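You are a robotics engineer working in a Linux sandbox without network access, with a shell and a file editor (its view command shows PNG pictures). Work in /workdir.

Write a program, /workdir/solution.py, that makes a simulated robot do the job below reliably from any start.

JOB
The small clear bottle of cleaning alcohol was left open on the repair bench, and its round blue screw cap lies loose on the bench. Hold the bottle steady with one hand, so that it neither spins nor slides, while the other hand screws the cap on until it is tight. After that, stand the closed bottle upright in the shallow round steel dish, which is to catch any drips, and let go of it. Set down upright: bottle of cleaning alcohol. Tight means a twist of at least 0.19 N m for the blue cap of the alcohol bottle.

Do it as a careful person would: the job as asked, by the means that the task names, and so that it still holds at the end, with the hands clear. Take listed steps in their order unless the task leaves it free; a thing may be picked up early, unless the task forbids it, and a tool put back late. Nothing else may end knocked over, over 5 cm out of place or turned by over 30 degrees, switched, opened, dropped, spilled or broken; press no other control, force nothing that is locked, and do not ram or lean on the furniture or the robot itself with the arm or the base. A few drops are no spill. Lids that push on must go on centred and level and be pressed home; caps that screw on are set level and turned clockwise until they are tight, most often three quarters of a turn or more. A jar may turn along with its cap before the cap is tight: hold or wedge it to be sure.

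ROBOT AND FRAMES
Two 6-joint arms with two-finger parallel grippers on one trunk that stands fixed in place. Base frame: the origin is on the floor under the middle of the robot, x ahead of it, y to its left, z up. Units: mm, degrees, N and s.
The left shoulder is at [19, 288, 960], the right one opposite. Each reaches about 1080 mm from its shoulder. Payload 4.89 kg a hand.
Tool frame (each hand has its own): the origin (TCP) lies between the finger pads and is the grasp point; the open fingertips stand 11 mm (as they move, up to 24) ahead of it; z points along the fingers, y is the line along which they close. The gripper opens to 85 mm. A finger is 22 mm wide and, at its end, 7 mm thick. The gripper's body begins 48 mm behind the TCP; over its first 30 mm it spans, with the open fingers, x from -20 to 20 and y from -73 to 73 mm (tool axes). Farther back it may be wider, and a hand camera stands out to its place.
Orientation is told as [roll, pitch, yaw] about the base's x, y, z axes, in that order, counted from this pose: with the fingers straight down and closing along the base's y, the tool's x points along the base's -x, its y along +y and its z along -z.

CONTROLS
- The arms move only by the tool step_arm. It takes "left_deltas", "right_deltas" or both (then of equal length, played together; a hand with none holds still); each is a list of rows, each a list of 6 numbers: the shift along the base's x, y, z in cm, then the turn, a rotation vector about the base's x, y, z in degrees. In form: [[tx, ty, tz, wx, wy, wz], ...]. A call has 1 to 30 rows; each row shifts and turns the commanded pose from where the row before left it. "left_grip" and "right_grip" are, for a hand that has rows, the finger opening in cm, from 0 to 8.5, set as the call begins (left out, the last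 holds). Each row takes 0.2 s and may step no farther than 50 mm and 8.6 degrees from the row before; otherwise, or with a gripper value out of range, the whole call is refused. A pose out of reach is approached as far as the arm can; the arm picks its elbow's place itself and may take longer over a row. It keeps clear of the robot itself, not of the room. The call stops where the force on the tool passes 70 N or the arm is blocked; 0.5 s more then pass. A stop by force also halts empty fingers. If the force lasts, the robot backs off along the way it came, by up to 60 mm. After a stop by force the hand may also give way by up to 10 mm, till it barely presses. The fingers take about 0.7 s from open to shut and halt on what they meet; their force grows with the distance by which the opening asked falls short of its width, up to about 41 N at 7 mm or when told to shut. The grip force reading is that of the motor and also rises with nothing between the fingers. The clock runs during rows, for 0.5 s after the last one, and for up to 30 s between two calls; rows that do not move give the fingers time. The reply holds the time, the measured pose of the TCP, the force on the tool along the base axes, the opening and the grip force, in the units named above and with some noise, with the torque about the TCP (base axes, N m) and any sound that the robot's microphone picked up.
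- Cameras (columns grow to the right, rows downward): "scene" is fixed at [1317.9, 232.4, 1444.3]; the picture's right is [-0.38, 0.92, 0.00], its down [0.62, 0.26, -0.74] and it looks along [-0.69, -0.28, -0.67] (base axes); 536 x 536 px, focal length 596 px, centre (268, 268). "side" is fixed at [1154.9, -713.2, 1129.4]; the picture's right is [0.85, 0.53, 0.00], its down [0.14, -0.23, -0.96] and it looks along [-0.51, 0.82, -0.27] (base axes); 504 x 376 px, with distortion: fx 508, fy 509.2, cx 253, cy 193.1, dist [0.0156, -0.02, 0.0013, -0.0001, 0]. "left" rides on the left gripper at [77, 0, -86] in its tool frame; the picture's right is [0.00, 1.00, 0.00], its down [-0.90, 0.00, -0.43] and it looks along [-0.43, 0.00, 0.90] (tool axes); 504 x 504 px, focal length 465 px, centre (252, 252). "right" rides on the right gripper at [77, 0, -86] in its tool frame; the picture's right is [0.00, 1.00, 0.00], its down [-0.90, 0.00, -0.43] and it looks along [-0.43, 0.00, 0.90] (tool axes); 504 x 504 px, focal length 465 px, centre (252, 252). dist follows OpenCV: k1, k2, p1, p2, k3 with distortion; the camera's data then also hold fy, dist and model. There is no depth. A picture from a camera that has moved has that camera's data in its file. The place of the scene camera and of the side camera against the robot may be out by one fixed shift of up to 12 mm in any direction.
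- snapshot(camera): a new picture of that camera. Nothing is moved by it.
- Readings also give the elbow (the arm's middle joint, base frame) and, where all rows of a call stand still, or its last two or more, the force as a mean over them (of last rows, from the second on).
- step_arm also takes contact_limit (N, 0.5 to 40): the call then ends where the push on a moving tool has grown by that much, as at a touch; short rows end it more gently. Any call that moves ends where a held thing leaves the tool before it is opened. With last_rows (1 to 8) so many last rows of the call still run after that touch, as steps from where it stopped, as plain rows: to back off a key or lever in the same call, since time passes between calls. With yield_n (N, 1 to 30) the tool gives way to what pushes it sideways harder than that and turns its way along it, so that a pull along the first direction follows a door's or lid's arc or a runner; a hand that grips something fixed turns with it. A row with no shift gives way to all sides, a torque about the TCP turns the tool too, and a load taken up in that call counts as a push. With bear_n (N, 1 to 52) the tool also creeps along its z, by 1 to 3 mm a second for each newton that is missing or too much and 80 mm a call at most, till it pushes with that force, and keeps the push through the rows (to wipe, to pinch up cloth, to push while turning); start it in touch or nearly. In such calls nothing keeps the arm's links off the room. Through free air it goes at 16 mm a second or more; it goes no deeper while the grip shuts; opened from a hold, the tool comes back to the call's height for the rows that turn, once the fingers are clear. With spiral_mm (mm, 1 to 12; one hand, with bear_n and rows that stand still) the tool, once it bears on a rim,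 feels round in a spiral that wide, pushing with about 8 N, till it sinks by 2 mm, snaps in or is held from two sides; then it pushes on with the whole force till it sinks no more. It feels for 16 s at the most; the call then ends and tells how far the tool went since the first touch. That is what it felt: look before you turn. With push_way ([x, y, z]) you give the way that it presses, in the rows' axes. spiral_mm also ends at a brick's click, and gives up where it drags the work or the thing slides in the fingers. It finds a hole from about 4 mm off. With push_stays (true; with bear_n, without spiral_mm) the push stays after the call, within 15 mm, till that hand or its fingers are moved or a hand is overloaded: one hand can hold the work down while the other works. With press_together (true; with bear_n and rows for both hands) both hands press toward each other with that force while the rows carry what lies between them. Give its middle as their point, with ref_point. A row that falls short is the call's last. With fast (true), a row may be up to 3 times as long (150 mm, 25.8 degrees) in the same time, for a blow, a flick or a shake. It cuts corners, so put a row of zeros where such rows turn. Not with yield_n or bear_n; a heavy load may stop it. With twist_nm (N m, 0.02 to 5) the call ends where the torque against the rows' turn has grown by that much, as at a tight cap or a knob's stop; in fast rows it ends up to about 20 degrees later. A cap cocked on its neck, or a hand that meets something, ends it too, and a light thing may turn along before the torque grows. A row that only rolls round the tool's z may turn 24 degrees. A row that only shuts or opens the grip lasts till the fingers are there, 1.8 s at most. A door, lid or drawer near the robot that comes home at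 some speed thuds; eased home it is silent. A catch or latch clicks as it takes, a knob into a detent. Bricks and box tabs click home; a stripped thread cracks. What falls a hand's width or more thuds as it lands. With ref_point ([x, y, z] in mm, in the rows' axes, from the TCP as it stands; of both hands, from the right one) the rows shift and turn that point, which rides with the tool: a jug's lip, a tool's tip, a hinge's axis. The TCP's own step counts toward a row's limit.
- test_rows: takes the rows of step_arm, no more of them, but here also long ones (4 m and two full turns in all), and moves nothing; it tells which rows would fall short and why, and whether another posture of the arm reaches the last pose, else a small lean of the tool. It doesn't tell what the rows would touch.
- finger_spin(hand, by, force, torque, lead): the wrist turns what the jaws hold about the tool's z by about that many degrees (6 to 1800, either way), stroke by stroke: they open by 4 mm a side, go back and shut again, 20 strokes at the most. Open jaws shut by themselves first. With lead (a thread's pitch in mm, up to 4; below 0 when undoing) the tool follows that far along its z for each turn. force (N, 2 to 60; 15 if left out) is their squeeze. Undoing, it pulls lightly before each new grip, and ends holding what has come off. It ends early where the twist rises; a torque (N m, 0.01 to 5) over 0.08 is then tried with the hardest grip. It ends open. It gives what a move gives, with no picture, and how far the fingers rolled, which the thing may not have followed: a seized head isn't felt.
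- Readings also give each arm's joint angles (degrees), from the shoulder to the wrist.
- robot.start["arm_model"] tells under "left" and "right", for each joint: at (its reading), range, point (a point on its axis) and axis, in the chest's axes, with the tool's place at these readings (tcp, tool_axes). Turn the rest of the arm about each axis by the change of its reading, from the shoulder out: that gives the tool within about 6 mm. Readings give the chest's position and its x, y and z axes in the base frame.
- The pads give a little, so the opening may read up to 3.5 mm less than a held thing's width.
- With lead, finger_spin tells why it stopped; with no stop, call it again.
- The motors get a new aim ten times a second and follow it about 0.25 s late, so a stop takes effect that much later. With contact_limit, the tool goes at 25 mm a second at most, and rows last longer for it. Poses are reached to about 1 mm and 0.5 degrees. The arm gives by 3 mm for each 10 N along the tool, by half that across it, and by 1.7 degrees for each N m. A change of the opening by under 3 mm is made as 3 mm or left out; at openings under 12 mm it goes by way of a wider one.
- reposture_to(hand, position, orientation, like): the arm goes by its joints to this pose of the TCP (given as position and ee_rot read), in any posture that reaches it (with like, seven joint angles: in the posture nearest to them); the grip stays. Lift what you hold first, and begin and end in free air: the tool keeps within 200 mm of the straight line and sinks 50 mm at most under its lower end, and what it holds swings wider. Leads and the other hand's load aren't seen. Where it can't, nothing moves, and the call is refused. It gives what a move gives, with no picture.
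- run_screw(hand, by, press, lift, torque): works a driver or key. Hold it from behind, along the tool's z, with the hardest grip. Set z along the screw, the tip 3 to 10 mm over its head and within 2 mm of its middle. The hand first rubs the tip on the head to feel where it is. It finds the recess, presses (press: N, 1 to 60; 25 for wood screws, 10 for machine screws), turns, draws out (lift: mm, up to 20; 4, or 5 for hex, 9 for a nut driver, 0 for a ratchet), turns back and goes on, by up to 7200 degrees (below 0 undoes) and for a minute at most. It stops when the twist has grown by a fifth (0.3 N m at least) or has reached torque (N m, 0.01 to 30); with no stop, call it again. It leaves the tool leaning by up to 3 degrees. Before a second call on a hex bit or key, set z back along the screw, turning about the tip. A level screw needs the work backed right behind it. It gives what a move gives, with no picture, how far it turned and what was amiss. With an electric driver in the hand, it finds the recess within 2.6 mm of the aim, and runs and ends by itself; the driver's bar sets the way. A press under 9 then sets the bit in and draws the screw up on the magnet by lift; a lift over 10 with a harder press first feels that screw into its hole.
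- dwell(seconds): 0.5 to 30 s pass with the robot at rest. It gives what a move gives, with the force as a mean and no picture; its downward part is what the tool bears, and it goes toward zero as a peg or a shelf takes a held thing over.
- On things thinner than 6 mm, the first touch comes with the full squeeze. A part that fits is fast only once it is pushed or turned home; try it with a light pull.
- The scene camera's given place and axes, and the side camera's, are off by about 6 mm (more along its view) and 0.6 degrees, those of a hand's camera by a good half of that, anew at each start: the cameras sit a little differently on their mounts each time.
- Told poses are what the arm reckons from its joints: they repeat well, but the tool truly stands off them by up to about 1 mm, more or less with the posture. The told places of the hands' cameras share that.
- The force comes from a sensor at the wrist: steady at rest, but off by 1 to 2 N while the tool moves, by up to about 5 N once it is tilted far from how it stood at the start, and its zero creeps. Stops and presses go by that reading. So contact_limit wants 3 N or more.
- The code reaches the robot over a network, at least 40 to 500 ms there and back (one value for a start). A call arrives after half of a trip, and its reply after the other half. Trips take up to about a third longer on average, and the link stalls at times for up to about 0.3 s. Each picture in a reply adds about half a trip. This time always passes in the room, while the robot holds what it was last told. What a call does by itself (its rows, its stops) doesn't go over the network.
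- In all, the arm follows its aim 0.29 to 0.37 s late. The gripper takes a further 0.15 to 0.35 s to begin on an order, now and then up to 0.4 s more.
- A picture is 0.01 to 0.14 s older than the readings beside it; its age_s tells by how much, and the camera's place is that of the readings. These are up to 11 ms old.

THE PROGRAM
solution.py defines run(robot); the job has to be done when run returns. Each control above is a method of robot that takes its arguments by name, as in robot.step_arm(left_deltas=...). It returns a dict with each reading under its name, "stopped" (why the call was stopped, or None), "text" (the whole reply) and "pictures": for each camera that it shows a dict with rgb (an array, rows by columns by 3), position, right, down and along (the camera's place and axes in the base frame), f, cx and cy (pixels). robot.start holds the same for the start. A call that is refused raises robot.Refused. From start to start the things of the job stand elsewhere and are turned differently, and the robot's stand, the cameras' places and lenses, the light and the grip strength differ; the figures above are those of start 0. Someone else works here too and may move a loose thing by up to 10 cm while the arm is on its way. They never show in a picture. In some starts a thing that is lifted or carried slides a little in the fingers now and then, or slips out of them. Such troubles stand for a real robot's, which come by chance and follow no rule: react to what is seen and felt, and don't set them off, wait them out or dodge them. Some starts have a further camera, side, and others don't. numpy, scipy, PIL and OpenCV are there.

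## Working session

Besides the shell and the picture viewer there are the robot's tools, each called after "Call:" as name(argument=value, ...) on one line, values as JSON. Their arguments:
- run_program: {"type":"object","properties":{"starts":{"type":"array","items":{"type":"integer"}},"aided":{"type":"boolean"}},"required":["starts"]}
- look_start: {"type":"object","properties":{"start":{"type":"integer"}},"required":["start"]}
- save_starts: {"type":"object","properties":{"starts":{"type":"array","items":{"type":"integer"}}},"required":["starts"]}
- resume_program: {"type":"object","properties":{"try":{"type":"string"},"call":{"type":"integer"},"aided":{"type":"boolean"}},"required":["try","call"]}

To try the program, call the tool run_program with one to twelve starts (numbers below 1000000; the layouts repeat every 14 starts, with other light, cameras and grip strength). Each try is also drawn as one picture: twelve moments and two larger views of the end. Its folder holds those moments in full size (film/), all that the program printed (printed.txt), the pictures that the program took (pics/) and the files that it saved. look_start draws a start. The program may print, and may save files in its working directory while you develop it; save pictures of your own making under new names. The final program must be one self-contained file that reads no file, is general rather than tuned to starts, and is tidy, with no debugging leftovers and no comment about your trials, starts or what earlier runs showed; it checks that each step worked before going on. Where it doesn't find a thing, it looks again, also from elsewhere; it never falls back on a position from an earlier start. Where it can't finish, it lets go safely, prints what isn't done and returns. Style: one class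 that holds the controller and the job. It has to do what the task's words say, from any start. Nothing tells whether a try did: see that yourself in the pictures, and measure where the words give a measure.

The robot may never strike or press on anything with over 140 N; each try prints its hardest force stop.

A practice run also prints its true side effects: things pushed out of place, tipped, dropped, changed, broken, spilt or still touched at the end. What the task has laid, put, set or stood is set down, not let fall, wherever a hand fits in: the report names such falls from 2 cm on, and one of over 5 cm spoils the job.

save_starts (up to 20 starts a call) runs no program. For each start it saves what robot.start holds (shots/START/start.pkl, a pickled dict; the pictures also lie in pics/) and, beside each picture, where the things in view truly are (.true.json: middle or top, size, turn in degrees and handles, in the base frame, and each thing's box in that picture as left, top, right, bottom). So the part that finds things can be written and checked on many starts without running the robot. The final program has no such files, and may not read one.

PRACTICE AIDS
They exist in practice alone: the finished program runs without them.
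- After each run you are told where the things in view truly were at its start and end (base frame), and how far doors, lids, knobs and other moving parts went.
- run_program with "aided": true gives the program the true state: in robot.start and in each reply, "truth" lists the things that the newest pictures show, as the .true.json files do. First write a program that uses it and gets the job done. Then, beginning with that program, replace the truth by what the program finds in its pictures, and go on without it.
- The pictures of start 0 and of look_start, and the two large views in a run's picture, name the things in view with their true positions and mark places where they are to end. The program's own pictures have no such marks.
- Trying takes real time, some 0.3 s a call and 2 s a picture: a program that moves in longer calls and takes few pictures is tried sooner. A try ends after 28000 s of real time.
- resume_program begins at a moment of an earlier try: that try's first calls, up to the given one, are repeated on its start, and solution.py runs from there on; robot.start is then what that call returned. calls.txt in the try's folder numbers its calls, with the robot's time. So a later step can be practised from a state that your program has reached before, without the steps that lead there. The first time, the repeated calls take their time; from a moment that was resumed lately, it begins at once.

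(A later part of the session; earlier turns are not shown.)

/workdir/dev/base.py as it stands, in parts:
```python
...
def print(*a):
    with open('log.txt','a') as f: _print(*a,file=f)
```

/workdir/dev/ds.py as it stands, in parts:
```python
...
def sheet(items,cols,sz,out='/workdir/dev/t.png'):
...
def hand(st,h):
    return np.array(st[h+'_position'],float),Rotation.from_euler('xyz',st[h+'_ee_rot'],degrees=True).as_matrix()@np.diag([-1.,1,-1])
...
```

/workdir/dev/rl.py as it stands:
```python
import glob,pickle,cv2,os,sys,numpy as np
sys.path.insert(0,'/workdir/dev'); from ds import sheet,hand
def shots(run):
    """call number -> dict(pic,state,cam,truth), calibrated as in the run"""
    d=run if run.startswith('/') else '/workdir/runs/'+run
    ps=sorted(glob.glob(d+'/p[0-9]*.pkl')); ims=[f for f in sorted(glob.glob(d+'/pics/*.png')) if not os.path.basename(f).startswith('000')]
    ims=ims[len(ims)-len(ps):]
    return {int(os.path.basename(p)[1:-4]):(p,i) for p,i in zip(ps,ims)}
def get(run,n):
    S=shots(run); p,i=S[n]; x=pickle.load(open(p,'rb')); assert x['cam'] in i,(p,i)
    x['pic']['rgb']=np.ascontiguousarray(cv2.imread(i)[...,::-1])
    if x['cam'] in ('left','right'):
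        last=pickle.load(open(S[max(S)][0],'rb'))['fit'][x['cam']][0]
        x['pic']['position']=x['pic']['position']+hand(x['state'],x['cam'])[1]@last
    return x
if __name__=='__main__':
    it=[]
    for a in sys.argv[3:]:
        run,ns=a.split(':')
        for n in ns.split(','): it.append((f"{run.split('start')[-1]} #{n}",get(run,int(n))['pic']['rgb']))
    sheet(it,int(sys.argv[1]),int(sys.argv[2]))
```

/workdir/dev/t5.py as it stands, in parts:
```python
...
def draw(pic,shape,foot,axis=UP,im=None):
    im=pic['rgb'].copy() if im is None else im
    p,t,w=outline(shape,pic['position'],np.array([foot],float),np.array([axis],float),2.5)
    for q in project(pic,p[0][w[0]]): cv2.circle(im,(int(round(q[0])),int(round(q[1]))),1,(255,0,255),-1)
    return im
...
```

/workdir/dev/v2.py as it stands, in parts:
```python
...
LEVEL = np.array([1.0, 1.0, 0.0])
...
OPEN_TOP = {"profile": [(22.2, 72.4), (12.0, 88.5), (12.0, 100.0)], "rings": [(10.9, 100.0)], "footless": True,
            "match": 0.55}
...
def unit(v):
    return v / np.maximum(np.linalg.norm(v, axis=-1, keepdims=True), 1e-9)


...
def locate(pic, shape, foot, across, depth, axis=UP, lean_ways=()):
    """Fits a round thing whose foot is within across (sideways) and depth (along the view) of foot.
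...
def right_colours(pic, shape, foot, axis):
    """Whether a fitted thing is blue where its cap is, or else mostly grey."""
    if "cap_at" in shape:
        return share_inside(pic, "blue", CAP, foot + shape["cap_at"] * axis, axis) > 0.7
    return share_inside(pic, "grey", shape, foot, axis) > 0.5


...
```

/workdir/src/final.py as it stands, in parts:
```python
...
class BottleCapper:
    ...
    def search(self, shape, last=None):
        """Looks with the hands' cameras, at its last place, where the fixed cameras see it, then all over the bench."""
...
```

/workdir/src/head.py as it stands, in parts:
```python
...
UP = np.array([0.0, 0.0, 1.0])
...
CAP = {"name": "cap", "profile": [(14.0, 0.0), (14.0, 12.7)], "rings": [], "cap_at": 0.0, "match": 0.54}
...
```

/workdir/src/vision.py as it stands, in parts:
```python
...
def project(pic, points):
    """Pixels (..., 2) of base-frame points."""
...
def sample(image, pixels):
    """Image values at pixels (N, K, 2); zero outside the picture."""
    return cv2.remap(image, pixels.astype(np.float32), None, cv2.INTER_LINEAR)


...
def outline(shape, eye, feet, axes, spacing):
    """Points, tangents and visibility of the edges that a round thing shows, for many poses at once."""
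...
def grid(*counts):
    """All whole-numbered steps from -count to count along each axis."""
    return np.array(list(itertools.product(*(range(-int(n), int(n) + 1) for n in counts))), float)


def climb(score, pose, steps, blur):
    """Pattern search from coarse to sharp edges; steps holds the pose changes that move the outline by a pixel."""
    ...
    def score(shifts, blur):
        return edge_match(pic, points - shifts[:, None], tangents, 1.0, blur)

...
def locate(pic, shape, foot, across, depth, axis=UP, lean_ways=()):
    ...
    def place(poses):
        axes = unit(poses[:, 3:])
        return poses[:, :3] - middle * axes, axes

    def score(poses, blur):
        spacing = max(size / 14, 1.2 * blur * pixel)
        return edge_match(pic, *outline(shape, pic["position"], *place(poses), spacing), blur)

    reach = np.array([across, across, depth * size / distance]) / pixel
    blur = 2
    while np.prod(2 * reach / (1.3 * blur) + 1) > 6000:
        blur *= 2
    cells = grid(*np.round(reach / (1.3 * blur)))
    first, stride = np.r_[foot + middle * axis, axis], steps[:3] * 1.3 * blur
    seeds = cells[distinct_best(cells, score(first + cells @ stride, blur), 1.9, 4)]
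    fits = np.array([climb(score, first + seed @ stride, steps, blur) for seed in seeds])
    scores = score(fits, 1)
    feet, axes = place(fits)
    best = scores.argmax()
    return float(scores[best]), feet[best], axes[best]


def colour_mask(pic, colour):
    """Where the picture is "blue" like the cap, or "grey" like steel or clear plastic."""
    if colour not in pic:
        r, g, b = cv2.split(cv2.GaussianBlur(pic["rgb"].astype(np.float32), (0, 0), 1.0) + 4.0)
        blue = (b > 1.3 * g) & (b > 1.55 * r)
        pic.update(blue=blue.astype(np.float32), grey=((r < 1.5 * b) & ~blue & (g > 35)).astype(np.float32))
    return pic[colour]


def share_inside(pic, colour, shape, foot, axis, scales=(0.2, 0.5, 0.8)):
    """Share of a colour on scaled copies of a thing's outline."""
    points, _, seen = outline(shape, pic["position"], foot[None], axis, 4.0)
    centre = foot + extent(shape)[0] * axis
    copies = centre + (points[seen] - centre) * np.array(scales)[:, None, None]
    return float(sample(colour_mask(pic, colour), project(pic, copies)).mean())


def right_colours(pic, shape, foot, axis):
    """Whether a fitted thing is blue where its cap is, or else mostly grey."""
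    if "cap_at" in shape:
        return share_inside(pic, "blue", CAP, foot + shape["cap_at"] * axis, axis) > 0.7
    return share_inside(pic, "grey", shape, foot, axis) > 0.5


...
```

```bash
cd /workdir; python3 dev/rl.py 4 400 011_start32:35,17 011_start33:15 011_start37:16,57 011_start38:2 011_start39:2 011_start40:2; sed -n '/> carry/,$p' runs/011_start34/log.txt | grep -v "sight(left, bottle\|plan\|> search\|< search" | cut -c1-200 | head -75
```

```text
  > carry t=92.0
     64 t=94.6 l [712.7, 17.5, 849.3] [-0.5, 78.9, 148.0] w 46.8 31.6 F [-1.4, -0.1, -1.2] Tz 0.12 
   . fit_close(left, cap, [716.1  15.4 884.8], 12.0) = ([715.7  15.4 884.3], [ 0. -0.  1.])  #65  0.90
   . sight(right, dish, [928.9  20.2 760.3]) = ([928.9  20.3 760.3], [0. 0. 1.])  #66  0.80 0.80 0.27 0.20
     67 t=98.6 l [766.5, 18.9, 854.7] [-0.5, 79.4, 149.6] w 29.2 31.3 F [-1.3, -0.3, 8.9] Tz -0.03 stopped in row 8 (left hand): the held thing left the tool; the commanded pose is now the measured o
  < carry() = False
  > set_bottle_down t=98.6
     68 t=99.9 l [766.6, 19.0, 854.7] [-0.2, 79.2, 149.9] w 29.2 31.9 F [-0.9, -0.3, 2.0] Tz 0.0 stopped in row 3 (left hand): the force on the tool changed by as much as was asked; the commanded p
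     69 t=101.9 l [765.6, 19.3, 854.4] [-0.4, 79.2, 149.7] w 85.0 0.1 F [-1.2, 0.4, 0.4] Tz 0.04 
     70 t=103.8 l [714.1, 49.1, 859.2] [-0.4, 79.2, 149.7] w 85.0 0.1 F [-0.7, -0.6, 0.9] Tz 0.12 
     71 t=105.2 l [657.4, 81.0, 884.5] [-0.5, 79.2, 149.7] w 85.0 0.0 F [-0.2, 0.3, -0.9] Tz -0.02 
  < set_bottle_down() = None
   . sight(right, bottle, [769.1  17.3 762.3]) = ([761.9  23.5 758.6], [0. 0. 1.])  #72  0.69 0.69 0.69 0.38 0.31 0.38
  . sight(right, dish, [928.9  20.3 760.3]) = ([928.8  20.4 760.3], [0. 0. 1.])  #73  0.80 0.80 0.26 0.20
    74 t=109.3 l [657.5, 81.1, 914.3] [-0.4, 79.2, 149.7] w 85.0 0.0 F [-0.6, 1.1, 0.7] Tz -0.09 
  > hold_bottle t=109.3
     75 t=110.7 l [610.6, 109.1, 912.2] [2.2, 79.2, 152.8] w 85.0 0.0 F [-0.6, 0.1, 0.5] Tz 0.04 
     77 t=112.7 l [651.4, 84.6, 823.0] [-0.4, 78.7, 150.3] w 85.0 0.1 F [-1.4, 0.5, 0.5] Tz 0.06 
     79 t=114.3 l [700.0, 57.7, 813.1] [-0.6, 79.2, 149.6] w 85.0 0.1 F [-0.4, 0.5, 0.9] Tz -0.04 
   > grip_bottle t=114.3
      81 t=116.8 l [759.6, 22.2, 813.5] [-0.3, 78.8, 150.4] w 85.0 0.0 F [-1.3, 1.1, 0.1] Tz -0.04 
    . fit_close(left, top, [763.6  21.  759.8], 12.0) = ([763.1  21.  760. ], [-0. -0.  1.])  #82  0.68
      83 t=120.4 l [759.7, 22.3, 813.8] [0.0, 78.8, 150.6] w 47.2 30.7 F [-1.6, 0.7, 0.4] Tz 0.04 
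    . fit_close(left, top, [763.1  21.  760. ]) = ([762.7  21.1 760.1], [-0. -0.  1.])  #84  0.65
   < grip_bottle(-29.4) = True
  < hold_bottle() = None
   . sight(right, dish, [928.8  20.4 760.3]) = ([928.8  20.3 760.3], [0. 0. 1.])  #85  0.80 0.80 0.26 0.20
  > carry t=120.4
     86 t=123.8 l [759.8, 22.2, 849.4] [-0.2, 78.8, 150.4] w 38.6 5.5 F [0.2, 0.3, 1.9] Tz -0.01 stopped in row 6 (left hand): the held thing left the tool; the commanded pose is now the measured o
  < carry() = False
  > set_bottle_down t=123.8
     87 t=126.5 l [760.2, 22.2, 849.9] [0.0, 79.0, 150.6] w 85.0 0.0 F [0.0, 0.8, 0.4] Tz -0.09 
     88 t=128.4 l [707.5, 52.3, 854.8] [-0.1, 79.0, 150.6] w 85.0 0.0 F [-0.9, 0.1, 0.3] Tz 0.04 
     89 t=129.8 l [650.4, 83.9, 879.6] [-0.1, 79.0, 150.6] w 85.0 0.0 F [-0.3, -0.1, 1.1] Tz 0.04 
  < set_bottle_down() = None
   . sight(right, bottle, [763.7  20.2 762.3]) = ([761.8  23.3 758.6], [0. 0. 1.])  #90  0.69 0.69 0.70 0.39 0.32 0.38
  . sight(right, dish, [928.8  20.3 760.3]) = ([928.8  20.9 760.3], [0. 0. 1.])  #91  0.81 0.81 0.24 0.20
    92 t=133.8 l [650.2, 83.9, 914.2] [0.0, 79.0, 150.7] w 85.0 0.0 F [-1.3, 1.6, -0.2] Tz -0.11 
  > hold_bottle t=133.8
     93 t=135.2 l [611.1, 108.7, 912.6] [-0.1, 79.0, 150.5] w 85.0 0.0 F [-1.1, 0.0, 0.1] Tz 0.07 
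     95 t=138.4 l [651.4, 84.5, 822.5] [0.0, 79.0, 150.7] w 85.0 0.0 F [-0.4, 1.2, 0.1] Tz -0.1 
     97 t=140.1 l [700.2, 56.5, 814.0] [0.0, 79.0, 150.1] w 85.0 0.0 F [-0.6, 1.0, 0.3] Tz -0.07 
   > grip_bottle t=140.1
      99 t=142.6 l [760.4, 22.6, 813.4] [0.0, 79.0, 150.7] w 85.0 0.1 F [-1.3, 1.0, 0.3] Tz -0.04 
    . fit_close(left, top, [763.7  20.4 759.7], 12.0) = ([763.   20.5 760.3], [ 0. -0.  1.])  #100  0.70
      101 t=145.9 l [760.3, 22.6, 813.5] [0.0, 79.0, 150.6] w 47.2 31.4 F [-1.0, 0.8, 0.4] Tz -0.03 
    . fit_close(left, top, [763.   20.5 760.3]) = ([763.6  21.2 760.3], [-0. -0.  1.])  #102  0.66
   < grip_bottle(-29.5) = True
  < hold_bottle() = None
   . sight(right, dish, [928.8  20.9 760.3]) = ([928.8  20.8 760.3], [0. 0. 1.])  #103  0.80 0.80 0.26 0.21
  > carry t=145.9
     104 t=150.1 l [760.0, 22.8, 848.2] [0.1, 79.0, 150.7] w 46.8 31.7 F [-0.6, -0.1, -0.8] Tz 0.05 
   . fit_close(left, cap, [763.5  20.8 883.7], 12.0) = None  #105  0.35
  < carry() = False
  > set_bottle_down t=150.1
     106 t=153.2 l [760.3, 22.9, 835.7] [0.3, 79.0, 151.0] w 46.8 30.7 F [-0.6, 0.7, 1.7] Tz -0.03 stopped in row 7 (left hand): the force on the tool changed by as much as was asked; the commanded p
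     107 t=154.9 l [760.3, 22.9, 835.7] [0.3, 79.0, 150.9] w 85.0 0.0 F [-0.7, 0.8, 1.3] Tz -0.05 
     108 t=156.9 l [708.0, 52.4, 840.8] [0.3, 79.1, 150.9] w 85.0 0.0 F [-0.2, 0.5, 1.0] Tz -0.05 
     109 t=158.3 l [650.5, 84.6, 865.9] [0.3, 79.0, 150.9] w 85.0 0.1 F [-0.3, 0.1, 0.4] Tz 0.01 
  < set_bottle_down() = None
   . sight(right, bottle, [763.8  20.9 762.3]) = ([762.8  25.5 758.2], [0. 0. 1.])  #110  0.69 0.69 0.70 0.38 0.31 0.39
  . sight(right, dish, [928.8  20.8 760.3]) = ([928.8  20.8 760.3], [0. 0. 1.])  #111  0.80 0.80 0.26 0.20
    112 t=162.6 l [651.2, 84.1, 914.3] [0.3, 79.0, 150.9] w 85.0 0.2 F [-1.1, -0.1, 0.2] Tz 0.09 
  > hold_bottle t=162.6
     113 t=163.9 l [611.5, 110.7, 912.0] [0.2, 79.1, 150.8] w 85.0 0.0 F [-0.7, 0.8, 0.1] Tz -0.05 
     115 t=166.0 l [652.4, 86.8, 823.3] [0.6, 78.7, 151.6] w 85.0 0.0 F [-1.0, 1.2, 0.7] Tz -0.06 
     117 t=167.7 l [700.7, 58.1, 812.2] [-2.2, 79.1, 148.4] w 85.0 0.0 F [-0.5, 0.7, 0.2] Tz -0.03 
   > grip_bottle t=167.7
      119 t=170.2 l [760.7, 24.5, 814.0] [0.6, 79.2, 151.1] w 85.0 0.0 F [-0.8, -0.2, 0.8] Tz 0.09 
    . fit_close(left, top, [764.6  22.1 759.6], 12.0) = ([764.1  22.3 760. ], [-0. -0.  1.])  #120  0.70
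      121 t=173.6 l [761.0, 24.3, 814.2] [0.6, 78.8, 151.2] w 46.4 31.6 F [-1.4, -0.1, 0.3] Tz 0.1 
    . fit_close(left, top, [764.1  22.3 760. ]) = ([763.5  23.1 760.1], [ 0. -0.  1.])  #122  0.66
   < grip_bottle(-29.3) = True
  < hold_bottle() = None
   . sight(right, dish, [928.8  20.8 760.3]) = ([928.9  20.8 760.3], [0. 0. 1.])  #123  0.81 0.81 0.26 0.21
```

View /workdir/dev/t.png

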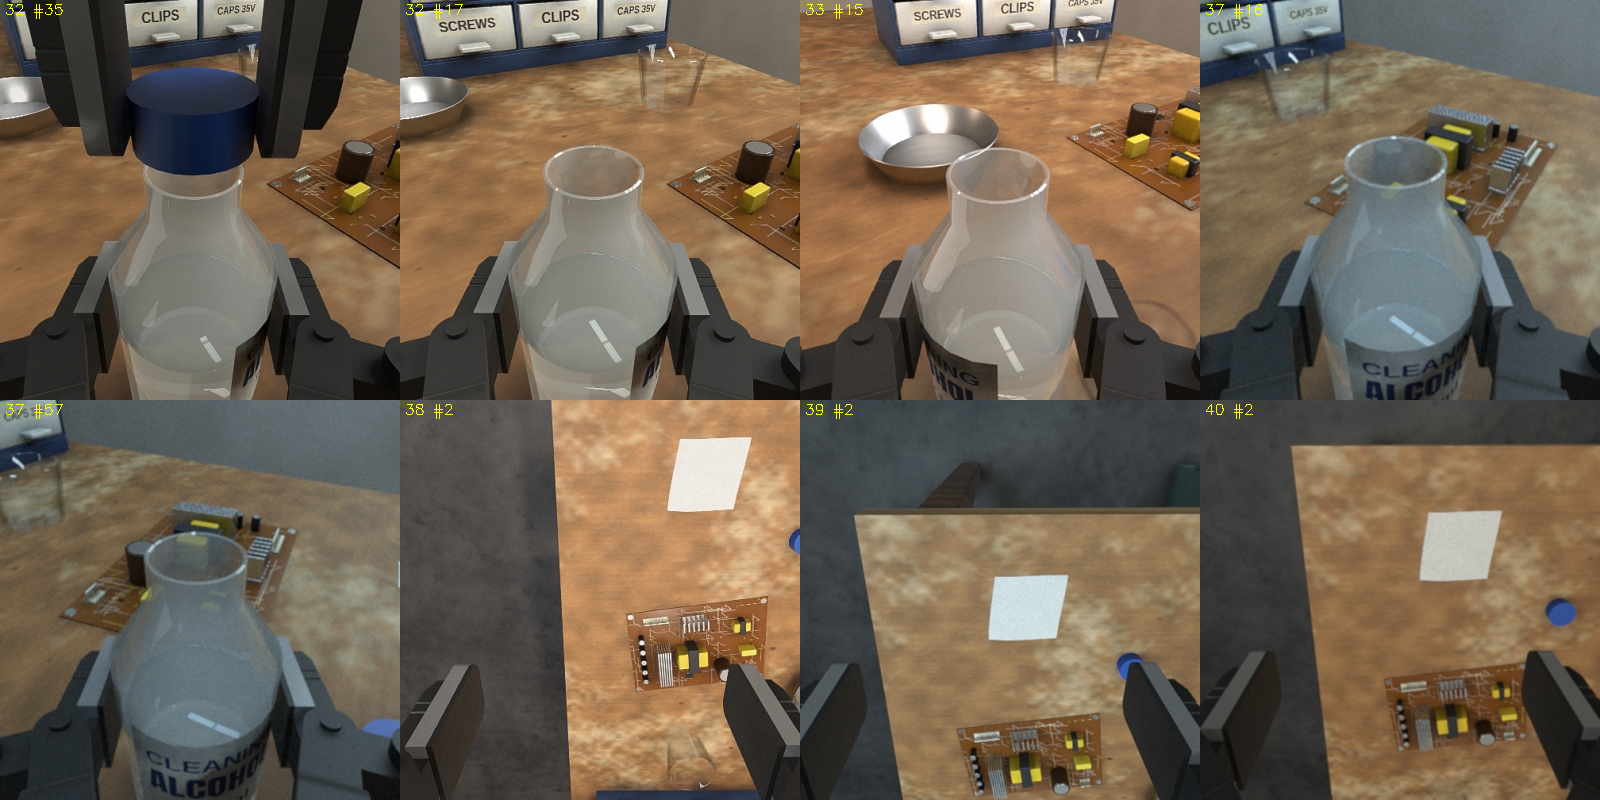

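```bash
cd /workdir; cat src/head.py src/vision.py > dev/v2.py; cat > dev/c1.py <<'E'
import sys,re,glob,numpy as np,cv2
sys.path.insert(0,'/workdir/dev')
from v2 import *; from rl import get
def nums(s): return np.array([float(x) for x in re.findall(r'-?\d+\.?\d*',s)])
def inside(pic,foot,axis=UP,scales=(0.2,0.5,0.8)):
    points,_,seen=outline(CAP,pic['position'],foot[None],axis,4.0); c=foot+6.35*axis
    cp=c+(points[seen]-c)*np.array(scales)[:,None,None]
    return sample(cv2.GaussianBlur(pic['rgb'].astype(np.float32),(0,0),1.0),project(pic,cp)).reshape(-1,3)
for d in sorted(glob.glob('/workdir/runs/009*')+glob.glob('/workdir/runs/011*')):
    L=open(d+'/log.txt').read().split('\n'); out=[]; done=set()
    for l in L:
        m=re.search(r'fit_close\(left, cap, (\[.*?\]).*= (.*?)  #(\d+)  (\S+)',l)
        if not m: continue
        match=float(m.group(4)); kind='cap' if match>0.62 else 'neck'
        key=(kind,'held' if '10.0' in l else 'on')
        if key in done: continue
        done.add(key)
        x=get(d,int(m.group(3))); foot=nums(m.group(1))[:3] if m.group(2)=='None' else nums(m.group(2))[:3]
        p=inside(x['pic'],foot)+4; r,g,b=p.T
        out.append(f"{kind}/{key[1]} {match:.2f} b{np.median(b):.0f} b/r {np.percentile(b/r,25):.2f},{np.median(b/r):.2f} b/g {np.percentile(b/g,25):.2f},{np.median(b/g):.2f}")
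    print(d[-2:],' | '.join(out))
E
python3 dev/c1.py
```

```text
10 neck/on 0.46 b125 b/r 0.94,0.98 b/g 0.95,0.97 | cap/held 0.71 b93 b/r 2.04,2.37 b/g 1.57,1.68 | cap/on 0.80 b92 b/r 2.74,2.87 b/g 1.78,1.82
20 neck/on 0.26 b87 b/r 0.67,0.69 b/g 0.83,0.84 | cap/held 0.76 b92 b/r 2.09,2.27 b/g 1.62,1.67 | cap/on 0.81 b93 b/r 2.61,2.70 b/g 1.77,1.78
21 neck/on 0.57 b111 b/r 0.78,0.80 b/g 0.88,0.90 | cap/held 0.74 b90 b/r 1.91,2.67 b/g 1.55,1.81
22 neck/on 0.41 b141 b/r 0.97,0.98 b/g 0.96,0.96 | cap/held 0.63 b103 b/r 2.24,2.63 b/g 1.66,1.75 | cap/on 0.79 b110 b/r 2.81,2.94 b/g 1.80,1.83
23 neck/on 0.35 b84 b/r 0.75,0.80 b/g 0.83,0.86 | cap/held 0.75 b98 b/r 2.16,2.36 b/g 1.61,1.67 | cap/on 0.85 b119 b/r 2.37,2.63 b/g 1.67,1.75
24 neck/on 0.29 b126 b/r 0.88,0.94 b/g 0.91,0.93 | cap/held 0.69 b96 b/r 1.89,2.12 b/g 1.48,1.57 | cap/on 0.80 b120 b/r 2.29,2.43 b/g 1.61,1.66
25 
26 neck/on 0.27 b97 b/r 0.78,0.81 b/g 0.87,0.89 | cap/held 0.76 b90 b/r 2.04,2.19 b/g 1.58,1.63 | cap/on 0.79 b99 b/r 2.66,2.74 b/g 1.76,1.78
27 neck/on 0.29 b104 b/r 0.68,0.70 b/g 0.79,0.81 | cap/held 0.63 b80 b/r 1.92,2.06 b/g 1.50,1.54 | cap/on 0.83 b83 b/r 2.47,2.57 b/g 1.64,1.69
28 neck/on 0.31 b88 b/r 0.71,0.75 b/g 0.84,0.87 | cap/held 0.73 b87 b/r 2.04,2.26 b/g 1.61,1.69 | cap/on 0.83 b107 b/r 2.13,2.33 b/g 1.64,1.71
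29 neck/on 0.52 b88 b/r 0.78,0.85 b/g 0.86,0.91 | cap/held 0.68 b85 b/r 2.23,3.39 b/g 1.65,1.94 | cap/on 0.81 b93 b/r 3.09,3.19 b/g 1.86,1.89
t3 neck/on 0.58 b114 b/r 0.75,0.84 b/g 0.87,0.93 | cap/held 0.72 b85 b/r 1.88,2.09 b/g 1.55,1.63 | cap/on 0.84 b92 b/r 2.30,2.41 b/g 1.67,1.71
30 neck/on 0.32 b96 b/r 0.72,0.74 b/g 0.81,0.83 | cap/held 0.71 b77 b/r 2.08,2.25 b/g 1.59,1.64 | cap/on 0.83 b90 b/r 2.66,2.78 b/g 1.74,1.77
31 neck/on 0.60 b99 b/r 0.82,0.88 b/g 0.89,0.92 | cap/held 0.69 b100 b/r 2.27,2.51 b/g 1.66,1.72 | cap/on 0.82 b103 b/r 2.71,2.85 b/g 1.77,1.79
32 neck/on 0.29 b100 b/r 0.71,0.75 b/g 0.83,0.85 | cap/held 0.72 b62 b/r 1.53,1.93 b/g 1.34,1.53
33 neck/on 0.25 b105 b/r 0.72,0.76 b/g 0.85,0.87 | cap/held 0.69 b85 b/r 1.73,1.85 b/g 1.47,1.55 | cap/on 0.82 b108 b/r 2.11,2.21 b/g 1.61,1.65
34 neck/on 0.29 b123 b/r 0.77,0.80 b/g 0.85,0.87 | cap/held 0.76 b126 b/r 2.34,2.59 b/g 1.67,1.74 | cap/on 0.82 b124 b/r 2.99,3.07 b/g 1.82,1.84
35 neck/on 0.58 b136 b/r 0.80,0.83 b/g 0.87,0.88 | cap/held 0.74 b121 b/r 2.37,2.58 b/g 1.68,1.73 | cap/on 0.84 b139 b/r 2.81,2.94 b/g 1.79,1.82
36 neck/on 0.34 b148 b/r 0.94,0.95 b/g 0.94,0.94 | cap/held 0.72 b107 b/r 2.24,2.43 b/g 1.62,1.67 | cap/on 0.79 b116 b/r 2.68,2.81 b/g 1.73,1.77
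37 neck/on 0.61 b109 b/r 0.99,1.01 b/g 0.96,0.97 | cap/held 0.69 b93 b/r 2.70,3.36 b/g 1.79,1.94 | cap/on 0.83 b123 b/r 3.01,3.41 b/g 1.87,1.95
38 neck/on 0.50 b128 b/r 0.83,0.90 b/g 0.90,0.93 | cap/held 0.76 b96 b/r 1.93,2.13 b/g 1.53,1.61 | cap/on 0.81 b104 b/r 2.49,2.59 b/g 1.70,1.73
39 neck/on 0.30 b128 b/r 0.91,0.94 b/g 0.94,0.96 | cap/held 0.76 b98 b/r 1.92,2.58 b/g 1.53,1.73 | cap/on 0.82 b103 b/r 2.56,2.67 b/g 1.74,1.78
40 neck/on 0.31 b106 b/r 0.79,0.83 b/g 0.88,0.91 | cap/held 0.74 b103 b/r 1.98,2.24 b/g 1.57,1.65 | cap/on 0.81 b113 b/r 2.43,2.58 b/g 1.71,1.74
41 neck/on 0.54 b119 b/r 0.80,0.86 b/g 0.90,0.93 | cap/held 0.75 b81 b/r 1.95,2.96 b/g 1.57,1.87 | cap/on 0.82 b75 b/r 2.62,2.70 b/g 1.80,1.83
```

```bash
cd /workdir; cat > dev/c2.py <<'E'
import sys,re,glob,numpy as np,cv2
sys.path.insert(0,'/workdir/dev')
from v2 import *; from rl import get,shots
from ds import hand
from multiprocessing import Pool
def nums(s): return np.array([float(x) for x in re.findall(r'-?\d+\.?\d*',s)])
def one(d):
    L=open(d+'/log.txt').read().split('\n'); true=[];false=[]
    for l in L:
        m=re.search(r'fit_close\(left, top, (\[.*?\]).*= (.*?)  #(\d+)  (\S+)',l)
        if m and len(true)<6: true.append(float(m.group(4)))
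    n=0
    for l in L:   # pictures with the bottle away from the fingers
        m=re.search(r'sight\(left, bottle.*#(\d+)',l)
        if m and n<3:
            n+=1; x=get(d,int(m.group(1))); p,A=hand(x['state'],'left'); h=A[:,2]*LEVEL
            foot=p-54*UP+4*unit(h); r=locate(x['pic'],OPEN_TOP,foot,12,12)
            false.append(f"{r[0]:.2f}{'c' if right_colours(x['pic'],OPEN_TOP,r[1],r[2]) else ''}")
    return d[-2:],true,false
with Pool(8) as P:
    for r in P.map(one,sorted(glob.glob('/workdir/runs/009*')+glob.glob('/workdir/runs/011*'))): print(r[0],*r[1],'|',*r[2])
E
python3 dev/c2.py; grep -n "top, " runs/011_start33/log.txt runs/011_start37/log.txt | cut -c1-170; nproc
```

```text
10 0.69 0.69 0.67 0.63 | 0.15 0.35c 0.24
20 0.77 0.76 | 0.25 0.22 0.32c
21 0.55 0.73 | 0.21 0.43 0.29c
22 0.59 0.6 | 0.21c 0.29c 0.26c
23 0.72 0.7 0.72 0.72 | 0.17 0.24 0.25c
24 0.67 0.67 | 0.13 0.35c 0.27c
25 | 0.15 0.34c 0.24c
26 0.73 0.72 | 0.16 0.34 0.22c
27 0.78 0.77 0.67 0.64 | 0.25 0.18c 0.23c
28 0.72 0.72 | 0.13 0.20c 0.29c
29 0.74 0.74 0.7 0.67 0.69 0.66 | 0.22 0.23 0.27
t3 0.75 0.75 | 0.19 0.17c 0.14
30 0.74 0.74 0.74 0.73 0.72 0.73 | 0.15 0.20 0.31c
31 0.7 0.68 0.69 0.68 | 0.26 0.39c 0.27
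32 0.73 0.72 0.72 0.73 0.73 0.73 | 0.26 0.23 0.31c
33 0.73 0.5 0.72 0.72 0.72 0.73 | 0.30 0.38 0.25c
34 0.76 0.75 0.76 0.68 0.65 0.7 | 0.25 0.21 0.32c
35 0.77 0.77 0.77 | 0.20 0.27 0.29c
36 0.64 0.63 0.63 | 0.22c 0.31c 0.26
37 0.7 0.5 0.75 0.73 0.73 0.49 | 0.19 0.22 0.28c
38 0.68 0.68 0.68 0.68 | 0.13 0.36c 0.24
39 0.61 0.61 0.6 0.6 0.65 0.68 | 0.15 0.32c 0.22c
40 0.71 0.7 0.7 | 0.18 0.35 0.26c
41 0.74 0.73 0.72 | 0.23 0.21 0.24c
runs/011_start33/log.txt:24:   . fit_close(left, top, [688.8 133.6 759.4], 12.0) = ([688.5 133.3 759.4], [0. 0. 1.])  #13  0.73
runs/011_start33/log.txt:26:   . fit_close(left, top, [688.5 133.3 759.4]) = None  #15  0.50
runs/011_start33/log.txt:43:   . fit_close(left, top, [688.9 134.1 759.7], 12.0) = ([689.  133.8 759.4], [0. 0. 1.])  #27  0.72
runs/011_start33/log.txt:45:   . fit_close(left, top, [689.  133.8 759.4]) = ([689.2 133.9 759.3], [0. 0. 1.])  #29  0.72
runs/011_start33/log.txt:50:  . fit_close(left, top, [689.2 133.9 759.3]) = ([689.1 133.9 759.4], [0. 0. 1.])  #31  0.72
runs/011_start33/log.txt:74:  . fit_close(left, top, [689.2 133.9 759.3]) = ([689.  133.5 759.3], [0. 0. 1.])  #48  0.73
runs/011_start37/log.txt:24:   . fit_close(left, top, [785.9  70.6 759.4], 12.0) = ([785.9  69.8 758.6], [0. 0. 1.])  #13  0.70
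runs/011_start37/log.txt:27:   . fit_close(left, top, [785.9  69.8 758.6]) = None  #16  0.50
runs/011_start37/log.txt:44:   . fit_close(left, top, [785.8  70.  759.2], 12.0) = ([785.7  69.6 758.7], [0. 0. 1.])  #28  0.75
runs/011_start37/log.txt:46:   . fit_close(left, top, [785.7  69.6 758.7]) = ([785.5  69.1 758.6], [0. 0. 1.])  #30  0.73
runs/011_start37/log.txt:51:  . fit_close(left, top, [785.5  69.1 758.6]) = ([785.4  69.1 758.7], [0. 0. 1.])  #32  0.73
runs/011_start37/log.txt:60:    . fit_close(left, top, [785.4  69.7 764. ], 12.0) = None  #36  0.49
runs/011_start37/log.txt:66:      . fit_close(left, top, [785.4  69.7 758.6], 12.0) = ([786.   68.6 758.4], [0. 0. 1.])  #40  0.70
runs/011_start37/log.txt:68:      . fit_close(left, top, [786.   68.6 758.4]) = ([786.   68.8 758.6], [0. 0. 1.])  #42  0.71
runs/011_start37/log.txt:74:  . fit_close(left, top, [786.   68.8 758.6]) = ([786.   68.8 758.5], [0. 0. 1.])  #44  0.70
runs/011_start37/log.txt:83:    . fit_close(left, top, [786.1  69.3 762.9], 12.0) = ([786.1  68.4 762.2], [0. 0. 1.])  #48  0.71
runs/011_start37/log.txt:85:    . fit_close(left, top, [785.2  69.3 763.1], 12.0) = ([784.6  68.8 762.8], [0. 0. 1.])  #50  0.63
runs/011_start37/log.txt:91:      . fit_close(left, top, [784.6  68.8 758.6], 12.0) = ([786.2  67.8 758.5], [0. 0. 1.])  #54  0.67
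runs/011_start37/log.txt:94:      . fit_close(left, top, [786.2  67.8 758.5]) = None  #57  0.51
runs/011_start37/log.txt:112:       . fit_close(left, top, [786.4  68.3 759. ], 12.0) = ([786.3  67.8 758.6], [0. 0. 1.])  #69  0.67
runs/011_start37/log.txt:114:       . fit_close(left, top, [786.3  67.8 758.6]) = ([785.6  67.6 758.5], [0. 0. 1.])  #71  0.67
runs/011_start37/log.txt:121:  . fit_close(left, top, [785.6  67.6 758.5]) = ([785.6  67.5 758.4], [0. 0. 1.])  #73  0.68
2
```

```bash
cd /workdir; cat > dev/c3.py <<'E'
import sys,re,glob,numpy as np,cv2,pickle,time
sys.path.insert(0,'/workdir/dev')
from v2 import *; from rl import get,shots
from ds import hand
def nums(s): return np.array([float(x) for x in re.findall(r'-?\d+\.?\d*',s)])
def cases(pat=('009*','011*')):
    C=[]
    for d in sorted(sum((glob.glob('/workdir/runs/'+p) for p in pat),[])):
        closed=False; n=0
        for l in open(d+'/log.txt'):
            if '> stand_in_dish' in l: closed=True
            m=re.search(r'fit_close\((left|right), (top|cap), (\[.*?\])(, \S+)?\) = (.*?)  #(\d+)  (\S+)',l)
            if m and n<14:
                n+=1
                C.append(dict(run=d,cam=m.group(1),shape='CAP' if m.group(2)=='cap' else 'CLOSED_TOP' if closed else 'OPEN_TOP',foot=nums(m.group(3)),spread=float(m.group(4)[1:]) if m.group(4) else 7.,n=int(m.group(6)),match=float(m.group(7))))
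    return C
def load(c):
    x=get(c['run'],c['n']); p,A=hand(x['state'],'left'); h=unit(A[:,2]*LEVEL)
    ways=() if c['shape']=='OPEN_TOP' else (h,np.cross(UP,h))
    return x['pic'],globals()[c['shape']],ways
if __name__=='__main__':
    from t5 import *
    for run,n in (('011_start33',15),('011_start37',16),('011_start37',36),('011_start37',57),('009_start21',None),('009_start22',None),('011_start39',None)):
        c=[c for c in cases((run,)) if (c['n']==n if n else c['shape']=='OPEN_TOP')][0]
        pic,shape,ways=load(c); rng=np.random.default_rng(0)
        R=[locate(pic,shape,c['foot']+rng.normal(0,1.5,3)*(i>0),c['spread'],c['spread'],UP,ways) for i in range(6)]
        print(run,c['n'],*[f"{r[0]:.2f}{np.round(r[1]-c['foot'],1)}" for r in R])
E
python3 dev/c3.py; sed -n 1,30p dev/t5.py
```

```text
011_start33 15 0.73[ 0.4  0.6 -0. ] 0.73[0.4 0.6 0. ] 0.73[ 0.4  0.6 -0.1] 0.73[0.3 0.6 0. ] 0.73[0.3 0.6 0. ] 0.73[ 0.4  0.6 -0. ]
011_start37 16 0.50[ 1.  -2.  -0.4] 0.50[ 1.  -2.  -0.3] 0.50[ 1.  -2.  -0.4] 0.50[ 1.  -2.  -0.3] 0.50[ 1.  -2.  -0.4] 0.50[ 1.  -2.  -0.4]
011_start37 36 0.49[ 1.7 -2.1 -2.2] 0.70[-0.1 -0.  -1.1] 0.70[-0.  -0.1 -1.2] 0.70[-0.  -0.1 -1.2] 0.70[ 0.  -0.1 -1.2] 0.70[ 0.  -0.1 -1.2]
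from rl import *; from v2 import *; import time
def draw(pic,shape,foot,axis=UP,im=None):
    im=pic['rgb'].copy() if im is None else im
    p,t,w=outline(shape,pic['position'],np.array([foot],float),np.array([axis],float),2.5)
    for q in project(pic,p[0][w[0]]): cv2.circle(im,(int(round(q[0])),int(round(q[1]))),1,(255,0,255),-1)
    return im
if __name__=='__main__':
  it=[]
  for run,n,sh in [('009_start3',78,CAP),('009_start3',81,CAP),('009_start3',89,CLOSED_BOTTLE),('009_start3',91,CLOSED_BOTTLE),('009_start3',92,CLOSED_BOTTLE),('009_start10',69,CAP),('009_start27',67,CAP),('009_start29',89,CAP),('009_start22',31,CAP),('009_start22',4,CAP),('009_start29',69,CLOSED_BOTTLE),('009_start29',87,CLOSED_BOTTLE)]:
    x=get(run,n); pic=x['pic']; t=time.time(); f=find_by_cap(pic,sh); im=pic['rgb'].copy()
    print(run,n,f'{time.time()-t:.1f}s',[(round(m,2),p.round(1),round(np.degrees(np.arccos(a[2])),1),right_colours(pic,sh,p,a)) for m,p,a in f])
    for m,p,a in f: draw(pic,sh,p,a,im)
    it.append((f'{run[4:]} {n}',im))
  sheet(it,4,380)Traceback (most recent call last):
  File "/workdir/dev/c3.py", line 24, in <module>
    c=[c for c in cases((run,)) if (c['n']==n if n else c['shape']=='OPEN_TOP')][0]
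      ~~~~~~~~~~~~~~~~~~~~~~~~~~~~~~~~~~~~~~~~~~~~~~~~~~~~~~~~~~~~~~~~~~~~~~~~~~^^^
IndexError: list index out of range
```

```bash
cd /workdir; cat > dev/c4.py <<'E'
from c3 import *
from t5 import draw,sheet
it=[]
for run,n,f in (('011_start37',13,[785.9,69.8,758.6]),('011_start37',16,[785.9,69.8,758.6]),('011_start37',57,[786.2,67.8,758.5]),('011_start33',15,[688.5,133.3,759.4])):
    x=get(run,n); pic=x['pic']; r=locate(pic,OPEN_TOP,np.array(f),7,7); print(r, x['state']['left_position'], x['fit']['left'])
    r2=locate(pic,OPEN_TOP,np.array(f),7,7,UP,(np.array([1,0,0.]),np.array([0,1,0.]))); print('   ',r2)
    it.append((f'{run[4:]} {n}',draw(pic,OPEN_TOP,r[1])[110:400,110:400]))
sheet(it,4,420)
E
cd dev; python3 c4.py; sed -n 22,28p ../runs/011_start37/log.txt | cut -c1-200
```

```text
(0.6967926829163319, array([785.92,  69.77, 758.58]), array([0., 0., 1.])) [783.1, 74.6, 813.8] (array([-2.14,  1.21, -1.09]), 0.8488694810731549)
    (0.6994195836332726, array([786.44,  69.77, 758.54]), array([-0., -0.,  1.]))
(0.5042955240054549, array([786.89,  67.75, 758.24]), array([0., 0., 1.])) [783.6, 72.7, 812.8] (array([-2.14,  1.21, -1.09]), 0.8488694810731549)
    (0.6932500945883431, array([785.89,  70.08, 758.83]), array([-0.  , -0.01,  1.  ]))
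(0.6593512108617813, array([786.54,  67.69, 758.54]), array([0., 0., 1.])) [784.9, 71.7, 811.8] (array([-2.14,  1.21, -1.09]), 0.8488694810731549)
    (0.6779099598838286, array([786.51,  69.01, 758.85]), array([-0.  , -0.01,  1.  ]))
(0.7271630609452111, array([688.89, 133.93, 759.39]), array([0., 0., 1.])) [686.0, 135.5, 813.3] (array([0.63, 0.23, 0.3 ]), 0.8807175987590786)
    (0.7302122232557624, array([688.6 , 134.55, 759.54]), array([ 0.  , -0.01,  1.  ]))
  > grip_bottle t=16.7
     12 t=19.8 l [783.1, 74.6, 813.8] [2.1, 78.8, 132.4] w 85.0 0.0 F [1.9, 0.6, -0.4] Tz -0.33 
   . fit_close(left, top, [785.9  70.6 759.4], 12.0) = ([785.9  69.8 758.6], [0. 0. 1.])  #13  0.70
     14 t=21.8 l [783.7, 72.6, 812.7] [-0.9, 79.2, 129.4] w 85.0 0.2 F [1.9, 0.6, -0.1] Tz -0.35 
     15 t=24.5 l [783.6, 72.7, 812.8] [-0.8, 79.2, 129.6] w 46.9 44.3 F [2.3, 0.4, -0.7] Tz -0.36 
   . fit_close(left, top, [785.9  69.8 758.6]) = None  #16  0.50
     17 t=26.9 l [783.6, 72.8, 812.8] [-0.8, 79.2, 129.6] w 85.0 0.0 F [2.1, 0.3, 0.0] Tz -0.33 
```

View /workdir/dev/t.png

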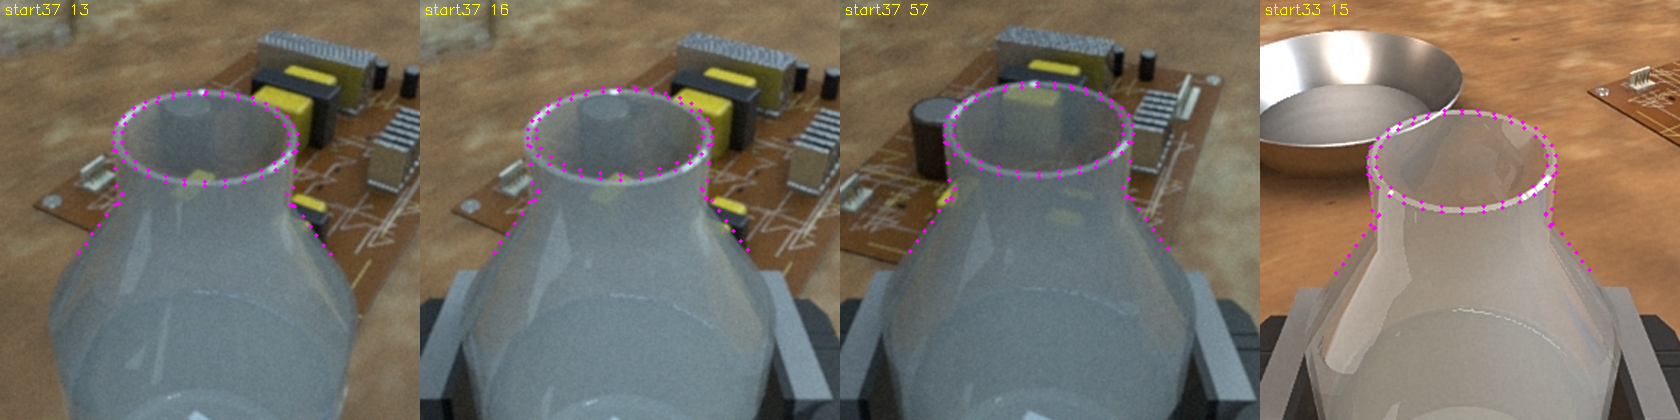

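```bash
cd /workdir; cp dev/v2.py dev/v1old.py; python3 - <<'E'
p='src/vision.py'; s=open(p).read()
old=s[s.index('    scores = score(fits, 1)\n'):s.index('def colour_mask')]
new='''    # A thin wall shows two edges, so the best fit may still lie one wall's thickness off.
    nearby = fits[score(fits, 1).argmax()] + grid(5, 5, 3) @ steps[:3] * 1.3
    best = climb(score, nearby[score(nearby, 1).argmax()], steps, 1)[None]
    feet, axes = place(best)
    return float(score(best, 1)[0]), feet[0], axes[0]


'''
s=s.replace(old,new)
s=s.replace('''    """Where the picture is "blue" like the cap, or "grey" like steel or clear plastic."""''','''    """Where the picture is "blue" like the cap, "bluish" like the cap in shade, or "grey" like steel or plastic."""''')
s=s.replace('''        pic.update(blue=blue.astype(np.float32), grey=((r < 1.5 * b) & ~blue & (g > 35)).astype(np.float32))
''','''        masks = {"blue": blue, "bluish": (b > 1.17 * g) & (b > 1.3 * r), "grey": (r < 1.5 * b) & ~blue & (g > 35)}
        pic.update({name: mask.astype(np.float32) for name, mask in masks.items()})
''')
s=s.replace('''return share_inside(pic, "blue", CAP, foot + shape["cap_at"] * axis, axis) > 0.7''','''return share_inside(pic, "bluish", CAP, foot + shape["cap_at"] * axis, axis) > 0.65''')
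open(p,'w').write(s)
E
cat src/head.py src/vision.py > dev/v2.py; cat > dev/c5.py <<'E'
from c3 import *
import v1old
from multiprocessing import Pool
def one(c):
    pic,shape,ways=load(c); t=time.time(); a=v1old.locate(pic,shape,c['foot'],c['spread'],c['spread'],UP,ways); t1=time.time(); b=locate(pic,shape,c['foot'],c['spread'],c['spread'],UP,ways)
    return c,a,b,right_colours(pic,shape,b[1],b[2]),share_inside(pic,'bluish',CAP,b[1]+shape.get('cap_at',0)*b[2],b[2]),t1-t,time.time()-t1
C=cases()
with Pool(2) as P: R=P.map(one,C)
print(len(R),'time',np.mean([r[5] for r in R]),np.mean([r[6] for r in R]))
for c,a,b,col,sh,*_ in R:
    if b[0]-min(a[0],c['match'])>0.03 and b[0]>0.5 or (col and b[0]<0.58) or (not col and b[0]>0.62) or (col and sh<0.9 and c['shape']!='OPEN_TOP'): print(c['run'][-11:],c['n'],c['cam'],c['shape'],c['match'],f'{a[0]:.2f} {b[0]:.2f}',np.round(b[1]-a[1],1),col,f'{sh:.2f}')
E
cd dev; python3 c5.py
```

```text
316 time 0.4536159627045257 0.4408237345610993
009_start21 15 left OPEN_TOP 0.55 0.55 0.72 [-3.3  1.3  1.6] True 0.00
009_start21 55 left CAP 0.74 0.78 0.78 [0. 0. 0.] True 1.00
009_start21 57 left CAP 0.72 0.76 0.76 [0. 0. 0.] True 1.00
009_start21 59 left CAP 0.73 0.77 0.77 [0. 0. 0.] True 1.00
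009_start27 70 left CAP 0.29 0.38 0.44 [-2.4 -0.1  2.4] True 1.00
009_start29 89 left CAP 0.45 0.62 0.62 [0. 0. 0.] False 0.06
011_start33 15 left OPEN_TOP 0.5 0.73 0.73 [0. 0. 0.] True 0.00
011_start37 16 left OPEN_TOP 0.5 0.50 0.69 [-1.1  1.7  0.5] True 0.18
011_start37 36 left OPEN_TOP 0.49 0.49 0.70 [-1.8  2.   1. ] True 0.15
```

```bash
cd /workdir; for s in 31 33 38; do echo == $s; grep -B4 -A8 "left the tool" runs/011_start$s/log.txt | grep -v "fit_close\|plan\|search" | cut -c1-175; done; python3 - <<'E'
import re
for s in (31,33,38): print(s,[l.strip()[:260] for l in open(f'/workdir/runs/011_start{s}/calls.txt') if 'left the' in l][:1])
E
head -5 runs/011_start31/calls.txt | cut -c1-200
```

```text
== 31
     28 t=35.4 r [669.9, -43.6, 784.9] [0.3, -0.2, 160.1] w 45.2 0.1 F [-0.1, 0.1, -0.5] Tz 0.0 
     29 t=37.1 r [670.0, -43.6, 784.9] [0.3, -0.2, 160.1] w 30.3 26.0 F [0.0, 0.3, -0.2] Tz 0.0 
  < pick_cap() = True
  > bring_cap t=37.1
     30 t=38.7 r [669.6, -43.9, 903.2] [0.2, -0.1, 160.1] w 0.0 20.9 F [0.3, -0.3, -0.3] Tz 0.0 stopped in row 6 (right hand): the held thing left the tool; the commanded pose
  < bring_cap() = False
  > pick_cap t=38.7
    . sight(right, cap, [670.3 -43.1 759.8]) = ([670.2 -44.4 759.3], [0. 0. 1.])  #33  0.91 0.91
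== 33
  < pick_cap() = True
  > bring_cap t=54.2
     44 t=56.2 r [669.6, 2.6, 905.8] [0.0, -0.1, 160.0] w 30.4 20.9 F [0.1, 0.4, -0.1] Tz -0.01 
     45 t=57.4 r [669.6, 2.6, 905.7] [0.0, -0.1, 155.4] w 30.4 20.7 F [-0.2, -0.1, -0.6] Tz -0.01 
     46 t=58.8 r [679.9, 69.2, 906.2] [0.1, -0.1, 155.4] w 0.0 16.8 F [-0.3, -0.2, 0.1] Tz 0.01 stopped in row 4 (right hand): the held thing left the tool; the commanded pose
  < bring_cap() = False
  > pick_cap t=58.8
    . sight(right, cap, [669.7   2.8 758.7]) = ([673.9  17.6 758.6], [0. 0. 1.])  #49  0.46 0.91
== 38
     29 t=47.3 r [710.4, -129.4, 784.9] [-0.2, 0.0, 150.3] w 45.1 0.1 F [0.0, -0.2, -0.4] Tz 0.0 
     30 t=49.3 r [710.4, -129.4, 785.0] [-0.2, 0.0, 150.3] w 30.4 28.0 F [0.0, -0.2, -0.2] Tz -0.01 
  < pick_cap() = True
  > bring_cap t=49.3
     31 t=51.5 r [710.1, -129.5, 905.7] [-0.3, 0.0, 150.3] w 0.0 20.7 F [-0.4, -0.5, 0.0] Tz -0.01 stopped in row 6 (right hand): the held thing left the tool; the commanded p
  < bring_cap() = False
  > pick_cap t=51.5
    . sight(right, cap, [ 710.4 -129.5  760. ]) = ([ 712.2 -127.6  759.9], [0. 0. 1.])  #34  0.91 0.91
31 []
33 []
38 []
1 3.8 s reposture_to
2 3.9 s snapshot
3 6.0 s step_arm
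4 6.1 s snapshot
5 7.1 s snapshot
```

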